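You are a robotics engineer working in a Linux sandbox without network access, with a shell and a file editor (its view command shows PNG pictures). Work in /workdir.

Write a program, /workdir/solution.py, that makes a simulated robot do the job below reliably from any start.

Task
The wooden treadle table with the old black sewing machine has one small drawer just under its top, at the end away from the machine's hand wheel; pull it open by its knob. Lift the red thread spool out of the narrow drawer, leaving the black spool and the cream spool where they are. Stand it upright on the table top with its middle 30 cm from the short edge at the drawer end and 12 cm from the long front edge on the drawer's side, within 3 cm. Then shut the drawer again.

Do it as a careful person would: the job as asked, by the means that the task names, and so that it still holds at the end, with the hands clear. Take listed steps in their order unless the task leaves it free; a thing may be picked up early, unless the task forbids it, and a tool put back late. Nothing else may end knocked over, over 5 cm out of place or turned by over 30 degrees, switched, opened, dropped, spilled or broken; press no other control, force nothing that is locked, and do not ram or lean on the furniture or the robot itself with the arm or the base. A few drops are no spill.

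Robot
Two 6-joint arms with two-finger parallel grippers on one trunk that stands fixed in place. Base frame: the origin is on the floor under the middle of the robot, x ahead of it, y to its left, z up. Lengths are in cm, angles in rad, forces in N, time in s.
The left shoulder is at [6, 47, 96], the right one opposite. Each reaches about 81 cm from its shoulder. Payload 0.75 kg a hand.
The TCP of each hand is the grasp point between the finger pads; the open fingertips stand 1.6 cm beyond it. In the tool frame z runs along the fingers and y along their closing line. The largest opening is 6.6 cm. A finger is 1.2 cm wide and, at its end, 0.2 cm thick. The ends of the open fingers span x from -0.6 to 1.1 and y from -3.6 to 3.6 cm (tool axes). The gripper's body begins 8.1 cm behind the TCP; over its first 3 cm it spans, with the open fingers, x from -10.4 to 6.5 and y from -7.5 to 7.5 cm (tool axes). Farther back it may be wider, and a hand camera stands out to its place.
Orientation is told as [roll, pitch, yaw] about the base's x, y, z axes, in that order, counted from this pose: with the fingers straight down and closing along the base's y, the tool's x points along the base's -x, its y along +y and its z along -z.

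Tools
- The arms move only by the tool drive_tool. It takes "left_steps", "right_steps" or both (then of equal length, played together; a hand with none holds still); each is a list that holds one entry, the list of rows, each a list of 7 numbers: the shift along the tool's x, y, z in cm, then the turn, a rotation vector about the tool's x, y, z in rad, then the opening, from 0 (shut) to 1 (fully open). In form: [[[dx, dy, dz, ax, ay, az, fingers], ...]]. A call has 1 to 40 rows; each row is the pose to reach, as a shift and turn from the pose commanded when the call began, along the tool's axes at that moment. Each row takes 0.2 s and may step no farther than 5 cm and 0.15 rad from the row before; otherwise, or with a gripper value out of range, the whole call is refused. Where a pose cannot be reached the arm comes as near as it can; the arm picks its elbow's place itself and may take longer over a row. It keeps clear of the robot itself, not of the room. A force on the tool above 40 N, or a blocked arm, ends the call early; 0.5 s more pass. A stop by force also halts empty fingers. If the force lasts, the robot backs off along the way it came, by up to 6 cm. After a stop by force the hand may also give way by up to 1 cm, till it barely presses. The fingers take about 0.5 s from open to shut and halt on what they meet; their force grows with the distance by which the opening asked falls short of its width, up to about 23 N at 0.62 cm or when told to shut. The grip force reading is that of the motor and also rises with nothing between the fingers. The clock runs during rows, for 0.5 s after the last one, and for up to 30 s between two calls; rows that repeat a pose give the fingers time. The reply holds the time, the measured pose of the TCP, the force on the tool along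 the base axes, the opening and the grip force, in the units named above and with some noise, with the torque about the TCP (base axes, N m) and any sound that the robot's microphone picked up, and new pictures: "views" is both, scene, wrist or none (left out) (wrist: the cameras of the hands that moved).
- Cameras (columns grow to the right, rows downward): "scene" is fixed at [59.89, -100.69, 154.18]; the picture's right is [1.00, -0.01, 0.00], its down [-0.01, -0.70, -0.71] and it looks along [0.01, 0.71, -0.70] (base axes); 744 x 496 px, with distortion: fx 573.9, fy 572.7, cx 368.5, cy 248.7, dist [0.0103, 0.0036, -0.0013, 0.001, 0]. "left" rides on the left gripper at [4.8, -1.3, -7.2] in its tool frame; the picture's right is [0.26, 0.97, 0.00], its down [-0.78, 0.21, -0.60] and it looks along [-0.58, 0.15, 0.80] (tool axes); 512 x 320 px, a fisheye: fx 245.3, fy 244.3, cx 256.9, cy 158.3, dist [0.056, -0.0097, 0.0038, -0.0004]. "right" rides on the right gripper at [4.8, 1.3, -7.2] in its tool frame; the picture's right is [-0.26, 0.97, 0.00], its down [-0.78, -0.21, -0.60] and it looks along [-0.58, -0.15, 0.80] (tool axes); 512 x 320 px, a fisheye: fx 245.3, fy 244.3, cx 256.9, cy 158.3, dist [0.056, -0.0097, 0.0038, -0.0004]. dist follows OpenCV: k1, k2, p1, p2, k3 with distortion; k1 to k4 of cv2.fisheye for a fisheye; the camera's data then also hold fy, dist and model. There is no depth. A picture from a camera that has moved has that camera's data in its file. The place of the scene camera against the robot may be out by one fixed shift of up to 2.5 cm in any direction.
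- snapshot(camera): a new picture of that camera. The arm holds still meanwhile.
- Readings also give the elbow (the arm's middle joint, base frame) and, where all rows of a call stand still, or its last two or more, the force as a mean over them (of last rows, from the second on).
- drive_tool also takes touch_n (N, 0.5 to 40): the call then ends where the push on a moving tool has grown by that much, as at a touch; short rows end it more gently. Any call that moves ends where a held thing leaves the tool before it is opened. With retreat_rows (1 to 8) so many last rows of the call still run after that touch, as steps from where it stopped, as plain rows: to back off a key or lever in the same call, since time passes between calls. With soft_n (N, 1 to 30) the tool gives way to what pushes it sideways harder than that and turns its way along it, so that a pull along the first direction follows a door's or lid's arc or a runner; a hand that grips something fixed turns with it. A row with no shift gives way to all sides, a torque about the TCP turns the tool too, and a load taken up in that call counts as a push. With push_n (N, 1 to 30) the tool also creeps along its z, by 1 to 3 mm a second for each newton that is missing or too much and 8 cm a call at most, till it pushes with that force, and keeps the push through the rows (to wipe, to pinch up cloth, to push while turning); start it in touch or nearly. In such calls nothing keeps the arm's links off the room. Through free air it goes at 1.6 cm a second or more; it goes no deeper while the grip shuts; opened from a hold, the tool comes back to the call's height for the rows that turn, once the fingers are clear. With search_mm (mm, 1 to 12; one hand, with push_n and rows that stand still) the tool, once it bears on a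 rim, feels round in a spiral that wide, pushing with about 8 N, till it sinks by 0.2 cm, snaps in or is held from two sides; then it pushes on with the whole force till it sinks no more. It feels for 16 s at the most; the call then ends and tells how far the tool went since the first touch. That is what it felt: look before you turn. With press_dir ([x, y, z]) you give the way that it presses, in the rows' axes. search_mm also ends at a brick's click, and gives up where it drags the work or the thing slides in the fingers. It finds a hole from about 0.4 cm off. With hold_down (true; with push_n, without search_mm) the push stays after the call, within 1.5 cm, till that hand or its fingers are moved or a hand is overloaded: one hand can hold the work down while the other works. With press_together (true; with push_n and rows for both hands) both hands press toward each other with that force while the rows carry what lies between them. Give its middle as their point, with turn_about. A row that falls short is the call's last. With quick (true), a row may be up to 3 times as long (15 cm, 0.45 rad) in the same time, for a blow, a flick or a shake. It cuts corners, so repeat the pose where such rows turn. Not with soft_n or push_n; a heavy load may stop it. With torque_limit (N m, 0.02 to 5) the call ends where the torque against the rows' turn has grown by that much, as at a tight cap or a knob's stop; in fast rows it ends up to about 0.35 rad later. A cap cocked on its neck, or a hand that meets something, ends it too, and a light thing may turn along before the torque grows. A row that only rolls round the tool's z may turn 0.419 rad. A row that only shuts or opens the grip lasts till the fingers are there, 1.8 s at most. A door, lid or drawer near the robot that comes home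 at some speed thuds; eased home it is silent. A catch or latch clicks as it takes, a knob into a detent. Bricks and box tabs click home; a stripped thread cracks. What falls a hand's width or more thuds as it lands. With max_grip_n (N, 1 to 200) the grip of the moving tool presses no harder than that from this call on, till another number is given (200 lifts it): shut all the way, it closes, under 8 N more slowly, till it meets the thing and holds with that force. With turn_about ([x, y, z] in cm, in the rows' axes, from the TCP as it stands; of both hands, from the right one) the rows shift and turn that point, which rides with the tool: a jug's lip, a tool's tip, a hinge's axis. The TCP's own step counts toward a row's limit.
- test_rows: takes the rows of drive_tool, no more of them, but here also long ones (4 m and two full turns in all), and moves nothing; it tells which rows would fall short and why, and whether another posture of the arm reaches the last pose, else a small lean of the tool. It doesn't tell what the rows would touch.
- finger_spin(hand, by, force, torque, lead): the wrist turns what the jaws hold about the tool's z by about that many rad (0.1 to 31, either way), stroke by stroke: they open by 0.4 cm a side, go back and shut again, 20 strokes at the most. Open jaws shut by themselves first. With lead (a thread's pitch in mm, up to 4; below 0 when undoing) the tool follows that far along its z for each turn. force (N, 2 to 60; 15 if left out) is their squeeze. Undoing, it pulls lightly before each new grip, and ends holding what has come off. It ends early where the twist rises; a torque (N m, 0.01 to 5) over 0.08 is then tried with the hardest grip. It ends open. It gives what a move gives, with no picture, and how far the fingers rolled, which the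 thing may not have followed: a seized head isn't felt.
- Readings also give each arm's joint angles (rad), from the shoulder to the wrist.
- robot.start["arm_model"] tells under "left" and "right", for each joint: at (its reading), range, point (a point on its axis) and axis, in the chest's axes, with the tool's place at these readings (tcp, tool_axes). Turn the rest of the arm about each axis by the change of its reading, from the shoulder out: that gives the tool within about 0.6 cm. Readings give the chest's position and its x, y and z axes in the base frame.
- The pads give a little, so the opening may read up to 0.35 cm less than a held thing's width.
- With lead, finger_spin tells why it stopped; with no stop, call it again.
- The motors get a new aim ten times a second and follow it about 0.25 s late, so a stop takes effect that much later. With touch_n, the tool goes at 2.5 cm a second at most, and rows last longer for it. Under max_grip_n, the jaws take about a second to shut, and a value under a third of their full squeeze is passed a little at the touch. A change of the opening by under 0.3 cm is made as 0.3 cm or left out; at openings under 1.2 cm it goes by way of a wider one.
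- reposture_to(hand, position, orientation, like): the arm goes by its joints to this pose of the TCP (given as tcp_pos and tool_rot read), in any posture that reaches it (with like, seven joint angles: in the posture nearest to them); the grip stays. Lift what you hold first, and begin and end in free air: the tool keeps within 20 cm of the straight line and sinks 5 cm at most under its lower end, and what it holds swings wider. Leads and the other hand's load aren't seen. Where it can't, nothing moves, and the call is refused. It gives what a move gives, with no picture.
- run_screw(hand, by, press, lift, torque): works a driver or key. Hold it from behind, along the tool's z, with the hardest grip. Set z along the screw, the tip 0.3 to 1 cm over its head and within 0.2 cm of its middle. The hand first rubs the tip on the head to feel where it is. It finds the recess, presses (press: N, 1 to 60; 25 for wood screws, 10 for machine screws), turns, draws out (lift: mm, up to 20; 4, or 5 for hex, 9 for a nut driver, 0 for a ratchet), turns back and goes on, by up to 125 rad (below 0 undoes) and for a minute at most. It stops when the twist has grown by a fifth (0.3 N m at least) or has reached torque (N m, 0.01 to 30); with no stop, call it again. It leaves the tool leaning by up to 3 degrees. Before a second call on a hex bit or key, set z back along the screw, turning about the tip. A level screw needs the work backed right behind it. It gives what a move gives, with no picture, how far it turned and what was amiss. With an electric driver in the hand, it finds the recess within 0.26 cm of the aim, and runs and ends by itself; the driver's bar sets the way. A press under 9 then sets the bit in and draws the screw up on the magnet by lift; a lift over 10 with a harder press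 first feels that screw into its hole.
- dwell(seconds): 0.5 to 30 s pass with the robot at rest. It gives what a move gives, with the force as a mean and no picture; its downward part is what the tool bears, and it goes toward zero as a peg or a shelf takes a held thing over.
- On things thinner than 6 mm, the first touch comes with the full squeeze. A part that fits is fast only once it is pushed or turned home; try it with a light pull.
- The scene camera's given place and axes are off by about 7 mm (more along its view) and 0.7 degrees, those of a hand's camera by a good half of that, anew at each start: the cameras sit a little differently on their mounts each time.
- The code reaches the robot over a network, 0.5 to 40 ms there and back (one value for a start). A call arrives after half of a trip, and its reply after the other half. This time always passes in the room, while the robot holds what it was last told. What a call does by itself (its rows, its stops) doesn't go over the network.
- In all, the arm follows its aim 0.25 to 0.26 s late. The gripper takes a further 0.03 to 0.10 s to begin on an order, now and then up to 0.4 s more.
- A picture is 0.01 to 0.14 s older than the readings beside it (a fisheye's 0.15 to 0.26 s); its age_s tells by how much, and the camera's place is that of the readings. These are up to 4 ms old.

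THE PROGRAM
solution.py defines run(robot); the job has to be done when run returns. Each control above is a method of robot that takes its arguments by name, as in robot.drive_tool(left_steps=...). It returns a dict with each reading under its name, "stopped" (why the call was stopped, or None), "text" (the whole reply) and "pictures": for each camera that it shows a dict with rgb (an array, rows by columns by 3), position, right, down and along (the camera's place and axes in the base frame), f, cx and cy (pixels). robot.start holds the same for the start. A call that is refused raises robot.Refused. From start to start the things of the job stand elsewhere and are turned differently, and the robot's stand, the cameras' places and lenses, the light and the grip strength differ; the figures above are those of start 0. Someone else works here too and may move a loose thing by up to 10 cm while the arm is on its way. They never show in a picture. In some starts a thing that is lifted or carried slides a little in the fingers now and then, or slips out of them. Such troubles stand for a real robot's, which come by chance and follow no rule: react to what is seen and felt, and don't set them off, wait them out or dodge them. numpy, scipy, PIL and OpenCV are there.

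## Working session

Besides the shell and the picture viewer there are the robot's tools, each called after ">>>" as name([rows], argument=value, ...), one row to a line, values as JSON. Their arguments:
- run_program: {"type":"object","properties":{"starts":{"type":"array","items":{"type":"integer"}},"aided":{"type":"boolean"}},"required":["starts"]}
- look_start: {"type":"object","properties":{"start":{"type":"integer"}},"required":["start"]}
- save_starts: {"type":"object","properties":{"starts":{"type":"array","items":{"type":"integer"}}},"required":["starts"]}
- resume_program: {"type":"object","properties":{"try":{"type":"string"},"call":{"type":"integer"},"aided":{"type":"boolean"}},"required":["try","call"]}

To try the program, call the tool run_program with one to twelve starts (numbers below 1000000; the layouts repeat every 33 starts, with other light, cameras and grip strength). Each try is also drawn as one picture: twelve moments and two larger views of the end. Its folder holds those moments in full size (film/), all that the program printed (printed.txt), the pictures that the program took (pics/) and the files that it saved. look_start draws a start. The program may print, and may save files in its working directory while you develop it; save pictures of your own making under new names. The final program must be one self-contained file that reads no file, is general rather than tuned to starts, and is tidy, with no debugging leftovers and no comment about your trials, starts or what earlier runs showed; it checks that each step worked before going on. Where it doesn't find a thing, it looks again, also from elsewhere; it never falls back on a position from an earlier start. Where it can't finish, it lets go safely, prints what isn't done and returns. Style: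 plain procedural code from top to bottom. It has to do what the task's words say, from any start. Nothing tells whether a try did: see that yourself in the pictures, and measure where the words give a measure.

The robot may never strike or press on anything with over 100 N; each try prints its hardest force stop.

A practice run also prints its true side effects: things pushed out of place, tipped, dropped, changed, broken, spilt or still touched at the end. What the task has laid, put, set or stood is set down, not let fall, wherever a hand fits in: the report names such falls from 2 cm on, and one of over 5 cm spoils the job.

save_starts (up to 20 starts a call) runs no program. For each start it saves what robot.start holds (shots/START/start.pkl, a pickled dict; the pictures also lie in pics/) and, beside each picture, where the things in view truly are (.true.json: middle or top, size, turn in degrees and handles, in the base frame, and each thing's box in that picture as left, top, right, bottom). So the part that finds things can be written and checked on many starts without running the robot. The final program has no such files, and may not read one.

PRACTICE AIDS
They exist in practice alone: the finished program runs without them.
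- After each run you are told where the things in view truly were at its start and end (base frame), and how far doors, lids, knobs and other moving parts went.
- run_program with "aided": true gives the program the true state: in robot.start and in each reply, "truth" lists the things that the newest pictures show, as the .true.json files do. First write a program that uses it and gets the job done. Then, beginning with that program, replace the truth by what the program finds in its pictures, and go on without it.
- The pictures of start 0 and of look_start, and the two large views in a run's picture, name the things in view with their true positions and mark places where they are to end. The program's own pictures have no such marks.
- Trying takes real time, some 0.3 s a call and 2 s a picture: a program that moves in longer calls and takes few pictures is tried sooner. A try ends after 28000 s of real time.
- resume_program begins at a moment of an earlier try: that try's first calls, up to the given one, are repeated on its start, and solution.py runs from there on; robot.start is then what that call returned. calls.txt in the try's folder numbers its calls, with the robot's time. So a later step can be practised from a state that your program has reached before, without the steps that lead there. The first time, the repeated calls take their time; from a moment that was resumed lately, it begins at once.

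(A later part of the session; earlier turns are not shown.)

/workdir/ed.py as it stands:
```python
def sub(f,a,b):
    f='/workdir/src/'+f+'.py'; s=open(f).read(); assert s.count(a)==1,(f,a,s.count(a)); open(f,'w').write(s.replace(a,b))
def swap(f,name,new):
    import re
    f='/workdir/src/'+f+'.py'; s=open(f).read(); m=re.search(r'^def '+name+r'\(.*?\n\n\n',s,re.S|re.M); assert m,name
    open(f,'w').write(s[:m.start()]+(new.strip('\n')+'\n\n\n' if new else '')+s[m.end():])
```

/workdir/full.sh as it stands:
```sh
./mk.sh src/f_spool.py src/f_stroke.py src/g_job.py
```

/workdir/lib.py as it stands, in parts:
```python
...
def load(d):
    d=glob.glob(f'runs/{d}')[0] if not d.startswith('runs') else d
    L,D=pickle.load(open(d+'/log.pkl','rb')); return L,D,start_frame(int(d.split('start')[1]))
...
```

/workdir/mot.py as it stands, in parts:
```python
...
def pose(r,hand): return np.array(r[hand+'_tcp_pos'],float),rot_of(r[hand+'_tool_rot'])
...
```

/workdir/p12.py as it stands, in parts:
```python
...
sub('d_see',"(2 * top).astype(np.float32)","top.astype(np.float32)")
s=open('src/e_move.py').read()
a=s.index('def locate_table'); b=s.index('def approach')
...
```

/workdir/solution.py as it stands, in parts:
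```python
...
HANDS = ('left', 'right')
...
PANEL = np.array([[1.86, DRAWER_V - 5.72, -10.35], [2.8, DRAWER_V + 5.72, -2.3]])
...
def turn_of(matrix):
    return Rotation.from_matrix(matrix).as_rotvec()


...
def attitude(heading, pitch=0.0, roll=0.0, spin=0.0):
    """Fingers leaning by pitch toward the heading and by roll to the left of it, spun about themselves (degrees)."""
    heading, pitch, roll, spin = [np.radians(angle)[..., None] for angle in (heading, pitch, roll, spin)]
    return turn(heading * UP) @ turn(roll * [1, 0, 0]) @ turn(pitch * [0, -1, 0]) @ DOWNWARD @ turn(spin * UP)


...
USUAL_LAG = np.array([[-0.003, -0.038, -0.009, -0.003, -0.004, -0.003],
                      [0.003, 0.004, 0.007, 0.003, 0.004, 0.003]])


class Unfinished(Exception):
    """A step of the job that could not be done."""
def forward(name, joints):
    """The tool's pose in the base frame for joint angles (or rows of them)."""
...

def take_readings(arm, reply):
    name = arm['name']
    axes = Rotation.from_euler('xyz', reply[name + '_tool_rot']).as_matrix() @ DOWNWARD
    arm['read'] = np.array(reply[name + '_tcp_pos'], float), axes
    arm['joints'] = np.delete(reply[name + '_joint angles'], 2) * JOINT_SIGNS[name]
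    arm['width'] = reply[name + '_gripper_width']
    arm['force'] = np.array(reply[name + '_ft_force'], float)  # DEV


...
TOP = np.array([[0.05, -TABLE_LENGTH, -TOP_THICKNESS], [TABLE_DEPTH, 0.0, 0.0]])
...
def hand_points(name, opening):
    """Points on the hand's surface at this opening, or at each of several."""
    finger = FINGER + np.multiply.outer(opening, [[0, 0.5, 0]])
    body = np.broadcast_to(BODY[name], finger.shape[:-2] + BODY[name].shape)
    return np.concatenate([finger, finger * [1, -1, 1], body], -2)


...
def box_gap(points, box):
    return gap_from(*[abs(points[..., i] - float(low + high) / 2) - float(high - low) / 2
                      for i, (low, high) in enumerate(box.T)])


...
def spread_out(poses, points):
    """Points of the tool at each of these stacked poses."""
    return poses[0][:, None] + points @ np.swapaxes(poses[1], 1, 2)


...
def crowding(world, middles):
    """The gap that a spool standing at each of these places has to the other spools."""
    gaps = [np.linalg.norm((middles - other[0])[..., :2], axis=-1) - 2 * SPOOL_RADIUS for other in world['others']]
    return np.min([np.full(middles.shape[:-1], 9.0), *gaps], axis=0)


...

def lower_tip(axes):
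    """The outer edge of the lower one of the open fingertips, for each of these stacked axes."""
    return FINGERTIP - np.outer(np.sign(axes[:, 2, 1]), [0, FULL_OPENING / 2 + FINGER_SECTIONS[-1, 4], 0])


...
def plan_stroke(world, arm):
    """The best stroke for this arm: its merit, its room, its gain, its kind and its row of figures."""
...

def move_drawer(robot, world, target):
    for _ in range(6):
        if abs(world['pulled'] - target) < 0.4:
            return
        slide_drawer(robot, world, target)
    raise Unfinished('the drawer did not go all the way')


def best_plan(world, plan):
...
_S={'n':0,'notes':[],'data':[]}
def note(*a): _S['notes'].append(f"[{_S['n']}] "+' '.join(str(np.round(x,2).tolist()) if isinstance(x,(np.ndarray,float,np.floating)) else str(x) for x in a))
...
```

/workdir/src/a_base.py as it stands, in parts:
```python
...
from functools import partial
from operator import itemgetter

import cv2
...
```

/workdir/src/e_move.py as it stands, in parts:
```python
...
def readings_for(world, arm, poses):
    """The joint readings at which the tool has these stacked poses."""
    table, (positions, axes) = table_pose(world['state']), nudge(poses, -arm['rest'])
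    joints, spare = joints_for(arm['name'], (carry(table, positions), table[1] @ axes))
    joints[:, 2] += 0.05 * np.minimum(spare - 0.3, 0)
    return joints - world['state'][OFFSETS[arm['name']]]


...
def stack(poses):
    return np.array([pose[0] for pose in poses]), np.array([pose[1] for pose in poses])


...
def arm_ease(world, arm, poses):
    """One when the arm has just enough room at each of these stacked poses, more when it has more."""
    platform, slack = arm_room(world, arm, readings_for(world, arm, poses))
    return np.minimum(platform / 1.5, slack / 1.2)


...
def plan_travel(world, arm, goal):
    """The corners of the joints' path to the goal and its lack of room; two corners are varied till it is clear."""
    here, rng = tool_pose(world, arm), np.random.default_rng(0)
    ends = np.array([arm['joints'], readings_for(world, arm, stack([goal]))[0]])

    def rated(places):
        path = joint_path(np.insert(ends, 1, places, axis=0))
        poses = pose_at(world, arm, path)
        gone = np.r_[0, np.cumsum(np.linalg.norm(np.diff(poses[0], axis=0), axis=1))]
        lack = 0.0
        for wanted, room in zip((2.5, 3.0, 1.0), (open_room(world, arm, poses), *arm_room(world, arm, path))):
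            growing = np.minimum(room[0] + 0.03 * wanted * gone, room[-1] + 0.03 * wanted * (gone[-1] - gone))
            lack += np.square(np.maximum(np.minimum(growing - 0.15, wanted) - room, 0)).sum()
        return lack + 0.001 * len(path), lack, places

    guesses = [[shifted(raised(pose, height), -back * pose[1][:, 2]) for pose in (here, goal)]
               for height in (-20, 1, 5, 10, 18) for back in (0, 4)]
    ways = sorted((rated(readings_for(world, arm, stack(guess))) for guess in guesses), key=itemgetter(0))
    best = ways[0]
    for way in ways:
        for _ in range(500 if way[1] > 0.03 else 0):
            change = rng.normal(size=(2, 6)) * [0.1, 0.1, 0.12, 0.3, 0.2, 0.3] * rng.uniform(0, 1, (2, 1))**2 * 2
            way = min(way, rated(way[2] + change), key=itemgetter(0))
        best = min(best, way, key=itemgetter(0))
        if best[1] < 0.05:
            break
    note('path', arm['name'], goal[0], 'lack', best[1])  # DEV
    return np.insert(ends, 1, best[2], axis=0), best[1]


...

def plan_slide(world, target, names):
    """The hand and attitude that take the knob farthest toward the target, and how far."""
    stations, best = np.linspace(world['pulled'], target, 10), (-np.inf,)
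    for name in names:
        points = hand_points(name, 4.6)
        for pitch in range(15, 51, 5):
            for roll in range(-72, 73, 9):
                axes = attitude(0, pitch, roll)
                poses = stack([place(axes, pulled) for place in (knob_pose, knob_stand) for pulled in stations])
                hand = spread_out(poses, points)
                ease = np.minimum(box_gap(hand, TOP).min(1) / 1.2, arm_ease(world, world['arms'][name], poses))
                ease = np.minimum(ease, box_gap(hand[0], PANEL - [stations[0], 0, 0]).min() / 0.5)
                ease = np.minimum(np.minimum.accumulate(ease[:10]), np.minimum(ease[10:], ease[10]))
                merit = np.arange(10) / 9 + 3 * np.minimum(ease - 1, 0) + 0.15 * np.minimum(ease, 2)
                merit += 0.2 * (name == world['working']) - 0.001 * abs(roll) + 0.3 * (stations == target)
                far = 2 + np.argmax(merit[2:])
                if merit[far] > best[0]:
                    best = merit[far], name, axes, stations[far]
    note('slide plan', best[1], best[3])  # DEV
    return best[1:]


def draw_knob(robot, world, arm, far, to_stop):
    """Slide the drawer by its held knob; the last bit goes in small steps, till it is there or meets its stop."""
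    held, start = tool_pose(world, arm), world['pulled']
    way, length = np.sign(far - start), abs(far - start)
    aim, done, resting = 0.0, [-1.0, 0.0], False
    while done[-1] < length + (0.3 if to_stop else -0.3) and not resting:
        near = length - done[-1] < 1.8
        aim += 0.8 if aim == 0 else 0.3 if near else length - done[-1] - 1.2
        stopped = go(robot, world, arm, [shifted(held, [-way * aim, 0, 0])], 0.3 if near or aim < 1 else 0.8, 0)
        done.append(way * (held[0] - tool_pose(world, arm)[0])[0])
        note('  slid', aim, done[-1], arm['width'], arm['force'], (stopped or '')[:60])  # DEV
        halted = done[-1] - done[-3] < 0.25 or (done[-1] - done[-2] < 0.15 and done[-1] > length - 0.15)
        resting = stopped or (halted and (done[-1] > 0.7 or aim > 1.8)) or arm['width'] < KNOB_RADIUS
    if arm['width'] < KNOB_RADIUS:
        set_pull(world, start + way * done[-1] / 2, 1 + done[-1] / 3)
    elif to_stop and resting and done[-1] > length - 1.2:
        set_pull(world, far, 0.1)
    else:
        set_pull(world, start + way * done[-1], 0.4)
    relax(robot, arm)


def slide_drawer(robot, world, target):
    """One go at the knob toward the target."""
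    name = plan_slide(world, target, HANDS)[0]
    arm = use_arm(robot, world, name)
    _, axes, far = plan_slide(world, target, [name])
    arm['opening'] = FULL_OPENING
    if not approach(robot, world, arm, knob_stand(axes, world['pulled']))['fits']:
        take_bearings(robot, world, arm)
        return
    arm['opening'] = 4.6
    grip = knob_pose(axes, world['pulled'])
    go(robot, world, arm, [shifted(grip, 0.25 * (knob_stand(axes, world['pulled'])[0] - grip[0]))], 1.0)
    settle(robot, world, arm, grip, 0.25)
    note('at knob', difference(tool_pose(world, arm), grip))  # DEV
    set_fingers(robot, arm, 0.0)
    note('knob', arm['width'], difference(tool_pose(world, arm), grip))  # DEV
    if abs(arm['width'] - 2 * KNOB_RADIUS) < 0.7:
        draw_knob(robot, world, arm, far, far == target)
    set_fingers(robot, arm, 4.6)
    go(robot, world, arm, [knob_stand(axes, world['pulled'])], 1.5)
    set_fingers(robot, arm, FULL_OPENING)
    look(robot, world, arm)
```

```bash
cd /workdir && cat > /tmp/e.py <<'EOF'
from ed import sub, swap
sub('a_base','from operator import itemgetter\n','')
s=open('src/e_move.py').read().replace('key=itemgetter(0)','key=lambda each: each[0]'); open('src/e_move.py','w').write(s)
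sub('b_arm','''                      [0.003, 0.004, 0.007, 0.003, 0.004, 0.003]])
''','''                      [0.003, 0.004, 0.007, 0.003, 0.004, 0.003]])
# The torque that each joint's friction takes, in N cm.
JOINT_FRICTION = np.array([35.0, 320.0, 130.0, 0.0, 50.0, 8.0])
''')
sub('b_arm','''def take_readings(''','''def friction_force(name, path):
    """How much force the joints' friction adds to the readings along these rows of angles."""
    positions, axes = forward(name, path)
    moved = [forward(name, path + 1e-4 * e) for e in np.eye(6)]
    slopes = np.stack([np.c_[pose[0] - positions, turn_of(pose[1] @ np.swapaxes(axes, 1, 2))] for pose in moved], 1) / 1e-4
    torques = JOINT_FRICTION * np.sign(np.gradient(path, axis=0))
    return np.linalg.norm((np.linalg.pinv(slopes) @ torques[..., None])[:, :3, 0], axis=1)


def take_readings(''')
swap('e_move','plan_slide','''def plan_slide(world, target, names, setbacks):
    """The hand and attitude that take the knob farthest toward the target, and how far.

    Friction can set off the arm's force stop, so with each setback a posture with little of it counts for more.
    """
    stations, best = np.linspace(world['pulled'], target, 10), (-np.inf,)
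    for name in names:
        arm, points = world['arms'][name], hand_points(name, 4.6)
        for pitch in range(15, 51, 5):
            for roll in range(-72, 73, 9):
                axes = attitude(0, pitch, roll)
                poses = stack([place(axes, pulled) for place in (knob_pose, knob_stand) for pulled in stations])
                hand = spread_out(poses, points)
                ease = np.minimum(box_gap(hand, TOP).min(1) / 1.2, arm_ease(world, arm, poses))
                ease = np.minimum(ease, box_gap(hand[0], PANEL - [stations[0], 0, 0]).min() / 0.5)
                ease = np.minimum(np.minimum.accumulate(ease[:10]), np.minimum(ease[10:], ease[10]))
                friction = np.maximum.accumulate(friction_force(name, readings_for(world, arm, poses)[:10]))
                merit = np.arange(10) / 9 + 3 * np.minimum(ease - 1, 0) + 0.15 * np.minimum(ease, 2)
                merit += 0.2 * (name == world['working']) - 0.001 * abs(roll) + 0.3 * (stations == target)
                merit -= (0.02 + 0.04 * min(setbacks, 3)) * np.maximum(friction - 15, 0)
                far = 2 + np.argmax(merit[2:])
                if merit[far] > best[0]:
                    best = merit[far], name, axes, stations[far], friction[far], ease[far], pitch, roll
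    note('slide plan', best[1], *best[3:])  # DEV
    return best[1:4]
''')
sub('e_move','done[-1] > length - 1.2:\n        set_pull','done[-1] > length - 0.45:\n        set_pull')
sub('e_move','def slide_drawer(robot, world, target):','def slide_drawer(robot, world, target, setbacks):')
sub('e_move','plan_slide(world, target, HANDS)[0]','plan_slide(world, target, HANDS, setbacks)[0]')
sub('e_move','plan_slide(world, target, [name])','plan_slide(world, target, [name], setbacks)')
swap('g_job','move_drawer','''def move_drawer(robot, world, target):
    setbacks = 0
    while (left := abs(world['pulled'] - target)) > 0.4:
        if setbacks > 7:
            raise Unfinished('the drawer did not go all the way')
        slide_drawer(robot, world, target, setbacks)
        setbacks += abs(world['pulled'] - target) > left - 1
''')
sub('f_stroke','''def lower_tip(''','''def gain_to(world, rating, ends):
    """How much better off the red spool is at each of these ends; deep under the top any way outward counts."""
    middle = world['red'][0]
    return np.maximum(rating(ends) - rating(middle[None]), middle[0] - ends[:, 0] - np.interp(middle[0], (2.5, 3.6), (9, 0)))


def lower_tip(''') if False else None
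EOF
PYTHONPATH=. python3 /tmp/e.py; ./full.sh; cat > s35.py <<'EOF'
import pickle,numpy as np,sys,time
import solution as S
from multiprocessing import Pool
def job(a):
    run,sb=a
    marks=pickle.load(open(f'runs/{run}/marks.pkl','rb')); w=pickle.loads(marks[min(marks)]); w['working']=None; w['pulled']=0.0; out=f'{run} sb{sb}:'
    for target in (22.5,0.0):
        while abs(w['pulled']-target)>0.4:
            t=time.process_time(); name,axes,far=S.plan_slide(w,target,S.HANDS,sb); w['working']=name; w['pulled']=far
            p=S._S['notes'][-1].split()[3:]; out+=f' | {p[0][0]} {float(p[1]):.0f} F{float(p[2]):.0f} e{float(p[3]):.1f} {p[4]}/{p[5]}'
    return out+' t%.1f'%(time.process_time()-t)
if __name__=='__main__':
    for l in Pool(2).map(job,[(r,sb) for r in ('071_start601','071_start610','071_start606','069_start452','061_start308','067_start347') for sb in (-0.5,0,1,3)]): print(l)
EOF
timeout 560 python3 s35.py
```

```text
071_start601 sb-0.5: | l 5 F20 e1.1 45/-9 | l 19 F24 e1.1 15/0 | r 22 F15 e1.1 15/63 | r 12 F17 e1.1 15/63 | l 3 F19 e2.0 25/-9 | l 0 F20 e1.1 45/-9 t0.7
071_start601 sb0: | l 5 F20 e1.1 45/-9 | l 15 F18 e2.0 20/-9 | r 22 F16 e1.1 15/63 | r 12 F17 e1.1 15/63 | l 3 F17 e2.0 25/-18 | l 0 F20 e1.1 45/-9 t0.7
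071_start601 sb1: | l 5 F20 e1.1 45/-9 | l 15 F17 e1.6 20/-18 | r 22 F16 e1.1 15/63 | r 12 F17 e1.1 15/63 | l 3 F17 e2.0 25/-18 | l 0 F20 e1.1 45/-9 t0.7
071_start601 sb3: | l 5 F20 e1.1 45/-9 | l 15 F17 e1.6 20/-18 | r 22 F16 e1.1 15/63 | r 12 F17 e1.1 15/63 | l 3 F17 e2.0 25/-18 | l 0 F20 e1.1 45/-9 t0.7
071_start610 sb-0.5: | r 8 F20 e1.3 45/0 | r 21 F16 e1.4 25/63 | r 22 F15 e1.4 20/63 | r 10 F16 e1.4 20/63 | r 0 F22 e0.9 40/0 t0.7
071_start610 sb0: | r 8 F20 e1.3 45/0 | r 21 F16 e1.4 25/63 | r 22 F15 e1.4 20/63 | r 10 F16 e1.4 20/63 | r 0 F22 e0.9 40/0 t0.7
071_start610 sb1: | r 8 F20 e1.3 45/0 | r 21 F16 e1.4 25/63 | r 22 F15 e1.4 20/63 | r 10 F16 e1.4 20/63 | r 1 F18 e1.0 45/27 | r 0 F19 e1.4 50/9 t0.7
071_start610 sb3: | r 8 F19 e1.1 45/9 | r 21 F16 e1.4 25/63 | r 22 F15 e1.4 20/63 | r 10 F16 e1.4 20/63 | r 1 F18 e1.0 45/27 | r 0 F19 e1.4 50/9 t0.7
071_start606 sb-0.5: | r 8 F19 e1.1 45/9 | r 19 F16 e1.4 25/63 | r 22 F15 e1.3 20/72 | r 10 F16 e1.0 20/63 | r 1 F22 e1.4 35/0 | r 0 F19 e1.4 50/9 t0.7
071_start606 sb0: | r 8 F19 e1.1 45/9 | r 19 F16 e1.4 25/63 | r 22 F15 e1.3 20/72 | r 10 F16 e1.0 20/63 | r 1 F22 e1.4 35/0 | r 0 F19 e1.4 50/9 t0.7
071_start606 sb1: | r 8 F19 e1.1 45/9 | r 19 F16 e1.4 25/63 | r 22 F15 e1.3 20/72 | r 10 F16 e1.0 20/63 | r 1 F19 e1.0 40/9 | r 0 F19 e1.4 50/9 t0.7
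071_start606 sb3: | r 8 F19 e1.1 45/9 | r 19 F16 e1.4 25/63 | r 22 F15 e1.3 20/72 | r 10 F16 e1.0 20/63 | r 6 F16 e1.7 35/54 | r 0 F19 e1.1 45/9 t0.7
069_start452 sb-0.5: | l 10 F18 e1.3 45/0 | l 22 F16 e2.1 20/-45 | l 2 F19 e1.3 20/-27 | l 0 F18 e1.6 50/0 t0.7
069_start452 sb0: | l 10 F18 e1.3 45/0 | l 22 F16 e2.1 20/-45 | l 2 F19 e1.3 20/-27 | l 0 F18 e1.6 50/0 t0.7
069_start452 sb1: | l 10 F18 e1.3 45/0 | l 22 F16 e2.1 20/-45 | l 5 F17 e1.3 25/-36 | l 0 F18 e1.4 50/0 t0.7
069_start452 sb3: | l 10 F18 e1.3 45/0 | l 22 F16 e2.2 25/-54 | l 8 F16 e1.8 30/-54 | l 0 F18 e1.3 45/0 t0.7
061_start308 sb-0.5: | l 8 F21 e0.8 50/-9 | l 22 F18 e1.5 20/-36 | l 5 F19 e1.1 25/-36 | l 1 F20 e1.1 50/-9 | l 0 F21 e0.8 50/-9 t0.7
061_start308 sb0: | l 8 F21 e0.8 50/-9 | l 22 F17 e1.5 25/-45 | l 5 F19 e1.1 25/-36 | l 1 F20 e1.1 50/-9 | l 0 F21 e0.8 50/-9 t0.7
061_start308 sb1: | l 8 F21 e0.8 50/-9 | l 22 F17 e1.5 30/-54 | l 8 F17 e1.5 30/-54 | l 2 F19 e1.0 40/-45 | l 0 F21 e0.8 50/-9 t0.7
061_start308 sb3: | l 8 F21 e0.8 50/-9 | l 22 F17 e1.5 30/-54 | l 10 F17 e2.0 25/-54 | l 2 F19 e1.1 40/-45 | l 1 F20 e1.0 50/-9 | l 0 F21 e0.8 50/-9 t0.7
067_start347 sb-0.5: | l 5 F20 e0.9 45/-9 | l 19 F25 e1.2 15/0 | r 22 F15 e1.1 15/63 | r 12 F17 e1.1 15/63 | l 3 F19 e2.0 25/-9 | l 0 F19 e0.9 50/-18 t0.7
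067_start347 sb0: | l 5 F20 e0.9 45/-9 | l 15 F17 e1.9 20/-18 | r 22 F16 e1.1 15/63 | r 12 F17 e1.1 15/63 | l 3 F18 e2.0 25/-18 | l 0 F19 e0.9 50/-18 t0.7
067_start347 sb1: | l 5 F20 e0.9 45/-9 | l 15 F17 e1.9 20/-18 | r 22 F16 e1.1 15/63 | r 12 F17 e1.1 15/63 | l 3 F18 e2.0 25/-18 | l 0 F19 e0.9 50/-18 t0.7
067_start347 sb3: | l 5 F20 e0.9 45/-9 | l 15 F17 e1.9 20/-18 | r 22 F16 e1.1 15/63 | r 12 F17 e1.1 15/63 | l 3 F18 e2.0 25/-18 | l 0 F19 e0.9 50/-18 t0.7
```

```bash
cd /workdir && cat > /tmp/e.py <<'EOF'
from ed import sub, swap
sub('e_move','def plan_slide(world, target, names, setbacks):','def plan_slide(world, target, names):')
sub('e_move',"Friction can set off the arm's force stop, so with each setback a posture with little of it counts for more.","The joints' friction can set off the arm's force stop, so postures that show little of it are preferred.")
sub('e_move',"""                merit -= (0.02 + 0.04 * min(setbacks, 3)) * np.maximum(friction - 15, 0)
""","""                merit -= 0.025 * np.maximum(friction - 15, 0)
""")
sub('e_move',"""stations[far], friction[far], ease[far], pitch, roll
    note('slide plan', best[1], *best[3:])  # DEV
    return best[1:4]""","""stations[far]
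    note('slide plan', best[1], best[3], best[2][:, 2])  # DEV
    return best[1:]""")
sub('e_move','def slide_drawer(robot, world, target, setbacks):','def slide_drawer(robot, world, target):')
sub('e_move','HANDS, setbacks)[0]','HANDS)[0]')
sub('e_move','[name], setbacks)','[name])')
sub('g_job','slide_drawer(robot, world, target, setbacks)','slide_drawer(robot, world, target)')
sub('f_stroke','''def lower_tip(''','''def gain_at(world, rating, ends):
    """How much better off the red spool is at these ends. At a dead end under the top, any free way out is a gain."""
    middle = world['red'][0]
    gain, outward = rating(ends) - rating(middle[None]), (middle[0] - ends[:, 0]) * (crowding(world, ends) > 0.3)
    return np.maximum(gain, outward) if world['dead ends'] and middle[0] > 0 else gain


def lower_tip(''')
sub('f_stroke','gain = rating(end) - rating(red[0][None])','gain = gain_at(world, rating, end)')
sub('f_stroke','rating(end)[0] - rating(red[0][None])[0], kind, row','gain_at(world, rating, end)[0], kind, row')
EOF
PYTHONPATH=. python3 /tmp/e.py; ./full.sh; cat > s36.py <<'EOF'
import pickle,numpy as np,sys
import solution as S
from multiprocessing import Pool
np.set_printoptions(precision=2,suppress=True,linewidth=190)
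def job(a):
    run,m,red,cream=a; marks=pickle.load(open(f'runs/{run}/marks.pkl','rb')); w=pickle.loads(marks[m or min(marks)]); out=[]
    if red: w['red']=np.r_[red,-6.8],S.UP
    if cream: w['others'][0]=np.r_[cream,-6.8],S.UP
    for de in (0,1):
        w['dead ends']=de; v,lee,gain,kind,row=S.plan_stroke(w,w['arms'][w['working']]); end=kind(w['red'],row[None])[3][0]
        ok=gain>0.1 and lee>-0.2
        out.append(f"{'hook' if len(row)==8 else 'roll'} lee {lee:.2f} gain {gain:.2f} end {end[:2]} {'ok' if ok else 'DEAD'}")
        if ok: break
    return f"{run} red {w['red'][0][:2]} cream {w['others'][0][0][:2]} : "+' -> '.join(out)
if __name__=='__main__':
  J=[('072_start610',12,r,c) for c in ((-1.1,-8.48),(-1.7,-8.48)) for r in ((4.6,-9.3),(4.0,-9.0),(3.6,-8.4),(3.3,-8.4),(3.3,-8.9),(3.0,-8.4),(2.7,-8.4),(2.4,-8.4))]+[('062_start319',0,None,None)]
  for l in Pool(2).imap(job,J): print(l,flush=True)
EOF
timeout 570 python3 s36.py
```

```text
072_start610 red [ 4.6 -9.3] cream [-1.1  -8.48] : roll lee 0.06 gain 0.09 end [ 3.97 -8.41] DEAD -> roll lee 0.02 gain 0.74 end [ 3.86 -8.41] ok
072_start610 red [ 4. -9.] cream [-1.1  -8.48] : roll lee 0.13 gain -0.73 end [ 3.4  -8.41] DEAD -> roll lee 0.00 gain 0.76 end [ 3.24 -8.41] ok
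072_start610 red [ 3.6 -8.4] cream [-1.1  -8.48] : roll lee 0.14 gain 0.02 end [ 4.2  -8.41] DEAD -> roll lee 0.14 gain 0.02 end [ 4.2  -8.41] DEAD
072_start610 red [ 3.3 -8.4] cream [-1.1  -8.48] : roll lee 0.14 gain 0.50 end [ 3.93 -8.41] ok
072_start610 red [ 3.3 -8.9] cream [-1.1  -8.48] : hook lee -0.02 gain 9.45 end [ -3.55 -12.8 ] ok
072_start610 red [ 3.  -8.4] cream [-1.1  -8.48] : roll lee 0.16 gain 0.59 end [ 3.63 -8.41] ok
072_start610 red [ 2.7 -8.4] cream [-1.1  -8.48] : roll lee 0.13 gain 0.71 end [ 3.46 -8.41] ok
072_start610 red [ 2.4 -8.4] cream [-1.1  -8.48] : roll lee 0.16 gain 0.75 end [ 3.04 -8.41] ok
072_start610 red [ 4.6 -9.3] cream [-1.7  -8.48] : roll lee -0.02 gain 0.35 end [ 3.71 -8.41] ok
072_start610 red [ 4. -9.] cream [-1.7  -8.48] : roll lee 0.13 gain 0.14 end [ 3.4  -8.41] ok
072_start610 red [ 3.6 -8.4] cream [-1.7  -8.48] : hook lee -0.11 gain 1.08 end [ 1.72 -9.37] ok
072_start610 red [ 3.3 -8.4] cream [-1.7  -8.48] : hook lee -0.11 gain 8.22 end [ -2.3  -12.33] ok
072_start610 red [ 3.3 -8.9] cream [-1.7  -8.48] : hook lee 0.00 gain 1.20 end [ 1.79 -9.63] ok
072_start610 red [ 3.  -8.4] cream [-1.7  -8.48] : roll lee 0.19 gain 0.21 end [ 3.6  -8.41] ok
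072_start610 red [ 2.7 -8.4] cream [-1.7  -8.48] : roll lee 0.23 gain 0.53 end [ 3.31 -8.41] ok
072_start610 red [ 2.4 -8.4] cream [-1.7  -8.48] : roll lee 0.14 gain 0.79 end [ 3.28 -8.41] ok
062_start319 red [ 6.01 -9.11] cream [-10.04 -12.93] : roll lee -0.32 gain 0.35 end [ 5.23 -8.41] DEAD -> roll lee -0.29 gain 0.60 end [ 5.41 -8.41] DEAD
```

```bash
cd /workdir && cat > s37.py <<'EOF'
import pickle,numpy as np,sys
import solution as S
from multiprocessing import Pool
np.set_printoptions(precision=2,suppress=True,linewidth=190)
def job(a):
    run,m,red,cream=a; marks=pickle.load(open(f'runs/{run}/marks.pkl','rb')); w=pickle.loads(marks[m or min(marks)]); S._S['notes'].clear()
    w['red']=np.r_[red,-6.8],S.UP; w['others'][0]=np.r_[cream,-6.8],S.UP
    v,lee,gain,kind,row=S.plan_stroke(w,w['arms'][w['working']])
    return f"red {red} cream {cream} gain {gain:.2f}\n"+'\n'.join('   '+n[19:] for n in S._S['notes'])
if __name__=='__main__':
  J=[('072_start610',12,r,(-1.1,-8.48)) for r in ((3.6,-8.4),(3.3,-8.4),(3.0,-8.4),(2.7,-8.4),(2.4,-8.4),(2.0,-9.3))]
  for l in Pool(2).imap(job,J): print(l,flush=True)
EOF
timeout 570 python3 s37.py; for r in 069_start445 069_start478 067_start346 067_start379 062_start313; do echo $r; grep "standing\|coax choice" runs/$r/notes.txt | python3 -c "
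import sys,re
for l in sys.stdin:
    if 'standing' in l:
        f=[eval(x) for x in re.findall(r'\[[^\]]*,[^\]]*\]',l)]; red=max(f,key=lambda x:x[3]); c=max((x for x in f if x is not red),key=lambda x:x[0]); print('  red',red[:2],'cream',c[:2],end=' ')
    else: p=l.split(None,6); print(p[3],p[4],p[5],'hook' if p[6].count(',')==7 else 'roll',p[6].strip()[:64])
print()"; done
```

```text
red (3.6, -8.4) cream (-1.1, -8.48) gain 0.02
    8 -1.93 room -0.11 ease 0.3 worth -0.67 end [-2.44, -0.26] [0.19, 62.0, -90.0, 0.3, 0.05, 17.48, 28.0, 6.85]
    8 -1.72 room -0.11 ease 0.46 worth -0.64 end [-2.36, -0.19] [0.01, 62.0, 90.0, 0.3, 0.05, 20.1, 27.99, 6.75]
    9 -1.13 room 0.07 ease 1.65 worth 0.1 end [4.2, 2.97] [17.42, 61.24, -104.43, 1.25, 0.63, 0.6, 0.6, 25.02, -20.0]
    9 -0.94 room 0.14 ease 1.53 worth 0.1 end [4.2, 2.97] [11.25, 61.26, 77.44, 1.25, 0.69, 0.6, 0.61, 13.66, -3.91]
red (3.3, -8.4) cream (-1.1, -8.48) gain 0.50
    8 -1.43 room -0.11 ease 0.86 worth -0.63 end [-1.63, -0.45] [6.9, 62.0, -90.0, 0.33, 0.05, 20.27, 27.92, 6.0]
    8 -1.46 room 0.0 ease 0.57 worth -0.64 end [-2.31, -0.0] [-0.0, 62.0, 90.0, 0.3, 0.07, 19.1, 28.0, 6.35]
    9 -0.1 room 0.06 ease 1.09 worth 0.1 end [3.91, 2.97] [21.05, 58.57, -99.48, 1.26, 0.74, 0.61, 0.65, 19.76, -4.69]
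    9 0.07 room 0.14 ease 1.73 worth 0.06 end [3.93, 2.97] [12.87, 60.26, 78.29, 1.22, 0.77, 0.63, 0.63, 9.63, -8.96]
red (3.0, -8.4) cream (-1.1, -8.48) gain 0.59
    8 -0.92 room -0.02 ease 1.14 worth -0.64 end [-3.31, -1.94] [10.02, 62.0, -90.0, 0.3, 0.05, 21.46, 27.95, 8.0]
    8 -1.12 room 0.03 ease 0.97 worth -0.62 end [-3.73, -1.34] [4.7, 62.0, 90.0, 0.31, 0.1, 20.42, 28.0, 8.0]
    9 0.04 room 0.09 ease 1.48 worth 0.07 end [3.67, 2.97] [18.37, 59.65, -102.05, 1.22, 0.48, 0.67, 0.62, 27.22, -11.95]
    9 0.15 room 0.16 ease 1.69 worth 0.05 end [3.63, 2.97] [11.45, 60.39, 78.27, 1.2, 0.52, 0.63, 0.61, 28.83, 2.28]
red (2.7, -8.4) cream (-1.1, -8.48) gain 0.71
    8 -0.63 room 0.04 ease 1.39 worth -0.62 end [-3.09, -2.16] [13.62, 62.0, -90.0, 0.3, 0.11, 20.2, 28.0, 7.74]
    8 -0.77 room 0.03 ease 1.36 worth -0.63 end [-3.54, -2.03] [10.79, 62.0, 90.0, 0.3, 0.1, 22.27, 28.0, 8.0]
    9 0.04 room 0.1 ease 1.5 worth 0.05 end [3.37, 2.97] [18.26, 59.53, -101.92, 1.21, 0.34, 0.67, 0.59, 29.78, -0.48]
    9 0.16 room 0.13 ease 1.73 worth 0.07 end [3.46, 2.97] [12.04, 60.38, 78.09, 1.22, 0.58, 0.76, 0.62, 11.99, -6.57]
red (2.4, -8.4) cream (-1.1, -8.48) gain 0.75
    8 -0.59 room 0.07 ease 1.57 worth -0.61 end [-2.13, -1.81] [18.8, 62.0, -90.0, 0.3, 0.14, 21.53, 27.81, 6.59]
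    8 -0.74 room 0.07 ease 1.58 worth -0.61 end [-2.83, -1.77] [14.34, 62.0, 90.0, 0.3, 0.14, 21.54, 27.94, 7.07]
    9 0.01 room 0.14 ease 1.13 worth -0.06 end [3.06, 2.97] [19.75, 57.89, -100.7, 1.11, 0.37, 0.66, 0.66, 10.57, -9.58]
    9 0.19 room 0.16 ease 1.8 worth 0.04 end [3.04, 2.97] [11.46, 59.45, 79.89, 1.2, 0.23, 0.64, 0.61, 29.66, -14.19]
red (2.0, -9.3) cream (-1.1, -8.48) gain 8.59
    8 -0.24 room 0.09 ease 1.53 worth -0.42 end [-2.42, -2.55] [19.58, 62.0, -90.0, 0.68, 0.13, 21.64, 26.78, 6.4]
    8 -0.34 room 0.09 ease 1.65 worth -0.39 end [-2.34, -1.65] [12.63, 62.0, 90.0, 0.8, 0.13, 20.13, 28.0, 5.72]
    9 -2.52 room -0.37 ease 1.4 worth 0.07 end [3.78, 2.97] [14.54, 62.2, -99.36, 1.34, 0.83, 1.78, 0.64, 20.65, -20.0]
    9 -2.38 room -0.32 ease 1.21 worth 0.07 end [3.74, 2.97] [7.79, 62.98, 79.42, 1.29, 0.92, 1.74, 0.66, 24.55, -3.92]
069_start445
  red [4.82, -8.77] cream [-1.16, -8.48] right -0.01 0.43 roll [11.08, 56.77, 103.39, 1.1, 0.47, 0.65, 0.65, 21.79, 15.84]
  red [4.46, -8.42] cream [-1.25, -8.68] right 0.1 0.26 roll [11.7, 54.22, 96.17, 1.01, 0.51, 0.6, 0.67, 8.16, -9.71]
  red [3.84, -8.43] cream [-1.79, -8.45] right 0.09 0.47 roll [12.95, 60.12, 75.65, 1.18, 0.63, 0.62, 0.61, 19.03, -7.28]
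  red [3.13, -8.46] cream [-1.82, -8.45] right 0.06 0.82 hook [1.02, 62.0, 90.0, 0.3, 0.13, 20.22, 27.98, 1.65]
  red [1.61, -8.95] cream [-1.76, -8.48] right 0.18 8.72 hook [20.76, 62.0, -90.0, 0.67, 0.22, 19.99, 26.75, 5.47]
  red [-1.22, -12.15] cream [-2.2, -8.43] right 0.74 5.43 hook [0.19, 51.34, -90.0, 0.92, 0.6, 28.57, 0.07, 6.06]
  red [-7.07, -12.49] cream [-2.18, -8.43]   red [-13.12, -8.42] cream [-2.17, -8.43] 
069_start478
  red [5.0, -9.02] cream [-1.1, -8.43] right -0.06 0.4 roll [10.88, 54.96, 97.1, 1.13, 0.61, 0.76, 0.79, 17.74, -11.2]
  red [4.46, -8.41] cream [-1.49, -8.42] right 0.06 0.76 roll [9.91, 63.11, 72.49, 1.25, 0.77, 0.77, 0.62, 16.89, -3.41]
  red [4.5, -8.34] cream [-1.81, -8.8] right 0.05 0.79 roll [9.71, 54.84, 98.18, 1.05, 0.58, 0.75, 0.61, 13.47, 12.31]
  red [3.74, -8.33] cream [-2.55, -8.73] right 0.06 0.79 roll [14.11, 60.97, 73.97, 1.21, 0.81, 0.78, 0.63, 18.39, 8.03]
  red [2.85, -8.4] cream [-2.54, -8.58] right 0.07 2.17 hook [8.47, 62.0, -90.0, 0.3, 0.14, 20.82, 27.6, 2.62]
  red [1.06, -9.64] cream [-2.54, -8.52] right 0.26 6.37 hook [20.19, 61.46, -90.0, 0.84, 0.29, 21.47, 23.78, 5.19]
  red [-1.94, -12.58] cream [-2.54, -8.55] right 0.79 5.03 hook [-0.07, 50.54, -90.0, 1.2, 0.6, 22.35, -0.19, 5.84]
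  red [-7.39, -12.48] cream [-2.54, -8.55]   red [-13.13, -8.42] cream [-2.57, -8.55] 
067_start346
  red [5.03, -8.86] cream [-1.11, -8.42] right -0.08 0.73 roll [11.91, 63.46, -110.0, 1.27, 1.0, 0.95, 0.59, 12.03, -7.41]
  red [5.29, -8.75] cream [-1.63, -8.42] right -0.03 0.4 roll [11.65, 56.17, 96.13, 1.06, 0.46, 0.6, 0.6, 12.49, 7.7]
  red [4.51, -8.39] cream [-1.84, -8.4] right 0.07 0.66 roll [10.44, 62.97, 72.85, 1.25, 0.63, 0.64, 0.6, 19.09, 3.62]
  red [4.63, -8.36] cream [-2.28, -8.52] right -0.03 1.02 roll [11.21, 63.11, 72.74, 1.33, 1.02, 1.0, 0.64, 19.17, 6.56]
  red [4.57, -8.36] cream [-2.3, -8.55] right -0.06 1.01 roll [17.15, 56.48, 96.19, 1.23, 1.26, 0.98, 0.72, 15.54, -7.36]
  red [3.5, -8.43] cream [-2.27, -8.55] right 0.08 0.49 roll [19.49, 59.95, -105.69, 1.1, 0.69, 0.6, 0.6, 14.6, -9.95]
  red [2.99, -8.39] cream [-2.32, -8.55] right 0.03 1.76 hook [6.14, 61.94, -90.0, 0.3, 0.1, 20.22, 28.0, 2.43]
  red [2.99, -8.39] cream [-2.25, -8.55] right 0.0 8.59 hook [3.02, 62.0, 90.0, 0.3, 0.07, 19.86, 28.0, 7.37]
  red [0.02, -10.05] cream [-2.72, -8.37] right 0.31 8.38 hook [15.66, 55.51, -90.0, 0.9, 0.31, 25.73, 22.31, 7.04]
  red [-1.6, -11.37] cream [-2.82, -8.34] right 0.76 6.69 hook [9.87, 49.74, -90.0, 0.93, 0.6, 23.73, 3.16, 7.76]
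  red [-7.47, -12.62] cream [-2.85, -8.34]   red [-13.1, -8.39] cream [-2.85, -8.34] 
067_start379
  red [4.91, -8.75] cream [-1.1, -8.45] right -0.04 0.53 roll [10.2, 54.39, 96.6, 1.15, 0.57, 0.73, 0.73, 23.17, 10.96]
  red [4.64, -8.32] cream [-1.6, -8.43] right 0.07 0.64 roll [10.27, 63.23, 72.36, 1.25, 0.6, 0.6, 0.63, 16.54, -2.62]
  red [4.58, -8.33] cream [-2.04, -8.56] right -0.03 1.1 roll [11.38, 63.27, 72.54, 1.33, 1.07, 1.06, 0.66, 20.72, -9.33]
  red [4.48, -8.36] cream [-2.81, -8.9] right 0.08 0.81 roll [9.45, 55.07, 98.95, 1.03, 0.61, 0.79, 0.8, 23.06, 14.4]
  red [3.84, -8.4] cream [-2.82, -8.87] right 0.15 0.89 roll [12.21, 53.96, 95.09, 0.95, 0.76, 0.89, 0.62, 5.76, -5.2]
  red [3.07, -8.22] cream [-3.14, -8.87] right 0.15 0.61 roll [16.72, 62.04, 70.1, 1.02, 0.69, 0.6, 0.62, 14.96, -17.76]
  red [2.38, -8.48] cream [-3.15, -8.87] right 0.07 8.29 hook [18.14, 62.0, -90.0, 0.37, 0.14, 21.16, 24.08, 7.19]
  red [-2.08, -12.37] cream [-3.18, -8.87] right 0.79 5.83 hook [6.9, 50.54, -90.0, 1.2, 0.6, 33.85, -0.25, 6.76]
  red [-7.96, -12.87] cream [-3.17, -8.87]   red [-13.15, -8.46] cream [-3.14, -8.84] 
062_start313
  red [4.78, -8.86] cream [-1.11, -8.48] right -0.0 0.38 roll [10.61, 54.84, 98.19, 1.11, 0.49, 0.65, 0.68, 22.83, 2.43]
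  red [4.6, -8.42] cream [-1.33, -8.45] right 0.05 0.7 roll [9.49, 63.66, 71.34, 1.25, 0.7, 0.7, 0.64, 11.19, -8.18]
  red [4.47, -8.46] cream [-1.8, -8.76] right -0.03 0.61 roll [11.25, 63.41, 70.08, 1.25, 0.64, 0.63, 0.64, 24.95, -4.66]
  red [4.64, -8.52] cream [-2.18, -8.55] right -0.05 1.06 roll [9.72, 64.22, 70.65, 1.3, 1.16, 1.13, 0.6, 16.09, -5.38]
  red [4.39, -8.43] cream [-3.43, -8.61] right 0.11 0.73 roll [14.46, 58.35, 99.74, 1.19, 1.19, 0.74, 0.63, 26.99, -4.49]
  red [3.73, -8.46] cream [-3.42, -8.59] right 0.04 0.66 roll [10.7, 55.68, 95.12, 1.18, 1.1, 0.68, 0.6, 21.42, 10.42]
  red [2.98, -8.49] cream [-3.42, -8.59] right 0.06 1.09 roll [14.26, 59.47, 76.97, 1.22, 1.26, 1.21, 0.6, 16.08, -2.56]
  red [1.34, -8.45] cream [-3.52, -8.45] right 0.18 7.9 hook [20.73, 61.88, -90.0, 0.9, 0.22, 20.74, 25.35, 6.8]
  red [-2.73, -12.62] cream [-3.54, -8.48] right 0.79 4.96 hook [5.94, 50.54, -90.0, 1.2, 0.6, 22.88, 0.13, 6.3]
  red [-8.2, -13.2] cream [-3.52, -8.45] 
```

```bash
cd /workdir && cat > /tmp/e.py <<'EOF'
from ed import sub, swap
swap('f_stroke','gain_at','''def gain_at(world, rating, ends):
    """How much better off the red spool is at these ends. Where no hook gets at it, any free way outward is a gain."""
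    middle = world['red'][0]
    gain, outward = rating(ends) - rating(middle[None]), (middle[0] - ends[:, 0]) * (crowding(world, ends) > 0.3)
    return np.maximum(gain, outward) if middle[0] > (0 if world['dead ends'] else HOOK_REACH) else gain
''')
sub('f_stroke','FLAT_PITCH = 65.5\n','FLAT_PITCH = 65.5\nHOOK_REACH = 3.2\n')
sub('f_stroke','''        kind = partial(roll_stroke, wall, ways[np.argmax(rating(red[0] + 1.2 * ways))])
''','''        ways = ways[ways[:, 0] <= 0] if red[0][0] > 0 else ways
        kind = partial(roll_stroke, wall, ways[np.argmax(rating(red[0] + 1.2 * ways))])
''')
EOF
PYTHONPATH=. python3 /tmp/e.py; ./full.sh; timeout 570 python3 s36.py
```

```text
072_start610 red [ 4.6 -9.3] cream [-1.1  -8.48] : roll lee 0.02 gain 0.74 end [ 3.86 -8.41] ok
072_start610 red [ 4. -9.] cream [-1.1  -8.48] : roll lee 0.00 gain 0.76 end [ 3.24 -8.41] ok
072_start610 red [ 3.6 -8.4] cream [-1.1  -8.48] : roll lee 0.11 gain 1.09 end [ 2.51 -8.41] ok
072_start610 red [ 3.3 -8.4] cream [-1.1  -8.48] : roll lee 0.22 gain 0.88 end [ 2.42 -8.41] ok
072_start610 red [ 3.3 -8.9] cream [-1.1  -8.48] : roll lee 0.09 gain 0.89 end [ 2.41 -8.41] ok
072_start610 red [ 3.  -8.4] cream [-1.1  -8.48] : hook lee -0.02 gain 10.45 end [ -3.31 -13.32] ok
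072_start610 red [ 2.7 -8.4] cream [-1.1  -8.48] : hook lee 0.04 gain 10.37 end [ -3.09 -13.54] ok
072_start610 red [ 2.4 -8.4] cream [-1.1  -8.48] : hook lee 0.07 gain 10.04 end [ -2.13 -13.19] ok
072_start610 red [ 4.6 -9.3] cream [-1.7  -8.48] : roll lee 0.04 gain 0.71 end [ 3.89 -8.41] ok
072_start610 red [ 4. -9.] cream [-1.7  -8.48] : roll lee 0.13 gain 0.83 end [ 3.17 -8.41] ok
072_start610 red [ 3.6 -8.4] cream [-1.7  -8.48] : roll lee 0.03 gain 1.26 end [ 2.34 -8.41] ok
072_start610 red [ 3.3 -8.4] cream [-1.7  -8.48] : roll lee 0.20 gain 0.96 end [ 2.34 -8.41] ok
072_start610 red [ 3.3 -8.9] cream [-1.7  -8.48] : roll lee 0.06 gain 1.01 end [ 2.29 -8.41] ok
072_start610 red [ 3.  -8.4] cream [-1.7  -8.48] : hook lee -0.02 gain 9.79 end [ -3.3  -13.33] ok
072_start610 red [ 2.7 -8.4] cream [-1.7  -8.48] : hook lee -0.01 gain 9.38 end [ -3.02 -13.99] ok
072_start610 red [ 2.4 -8.4] cream [-1.7  -8.48] : hook lee 0.07 gain 9.44 end [ -2.8  -13.96] ok
062_start319 red [ 6.01 -9.11] cream [-10.04 -12.93] : roll lee -0.29 gain 0.60 end [ 5.41 -8.41] DEAD -> roll lee -0.29 gain 0.60 end [ 5.41 -8.41] DEAD
```

```bash
cd /workdir && cat > /tmp/e.py <<'EOF'
from ed import sub, swap
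swap('f_stroke','gain_at','''def gain_at(world, rating, ends):
    """How much better off the red spool is at these ends. Where no hook gets at it, any free way outward is a gain."""
    middle, reach = world['red'][0], 0 if world['dead ends'] else HOOK_REACH
    outward = (middle[0] - np.maximum(ends[:, 0], reach - 0.5)) * (crowding(world, ends) > 0.3)
    gain = rating(ends) - rating(middle[None])
    return np.maximum(gain, outward) if middle[0] > reach else gain
''')
EOF
PYTHONPATH=. python3 /tmp/e.py; ./full.sh; python3 -c "import solution"; grep "standing\|coax plan right\|coax choice" runs/062_start319/notes.txt | head -8 | cut -c1-200
```

```text
[65] standing [-10.04, -12.93, 53.01, 0.13] [6.01, -9.11, 36.0, 39.11] [1.97, -12.89, 46.61, -6.08]
[65] coax plan right 8 -2.84 room -0.8 ease 0.31 worth -0.09 end [-1.05, 1.7] [19.24, 58.5, -90.0, 0.3, 0.55, 32.64, -14.59, 7.08]
[65] coax plan right 8 -2.88 room -0.74 ease 0.4 worth -0.56 end [-1.91, 1.74] [18.81, 61.56, 90.0, 0.33, 0.05, 4.91, -14.97, 7.93]
[65] coax plan right 9 -1.59 room -0.35 ease 0.43 worth 0.05 end [5.11, 2.97] [10.31, 55.56, -90.02, 1.21, 0.85, 0.9, 0.66, 15.58, 4.2]
[65] coax plan right 9 -1.72 room -0.34 ease 0.6 worth -0.14 end [5.12, 2.97] [10.61, 57.26, 89.9, 1.04, 0.78, 0.89, 0.66, 14.55, -1.77]
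[65] coax choice right -0.35 0.48 [10.31, 55.56, -90.02, 1.21, 0.85, 0.9, 0.66, 15.58, 4.2]
[73] standing [-10.09, -12.96, 50.69, -0.85] [5.91, -9.02, 39.82, 39.85] [1.89, -12.87, 51.98, -5.7]
[73] coax plan right 8 -2.78 room -0.81 ease 0.31 worth -0.07 end [-2.06, 1.67] [19.4, 58.48, -90.0, 0.32, 0.55, 33.19, -14.42, 8.0]
```

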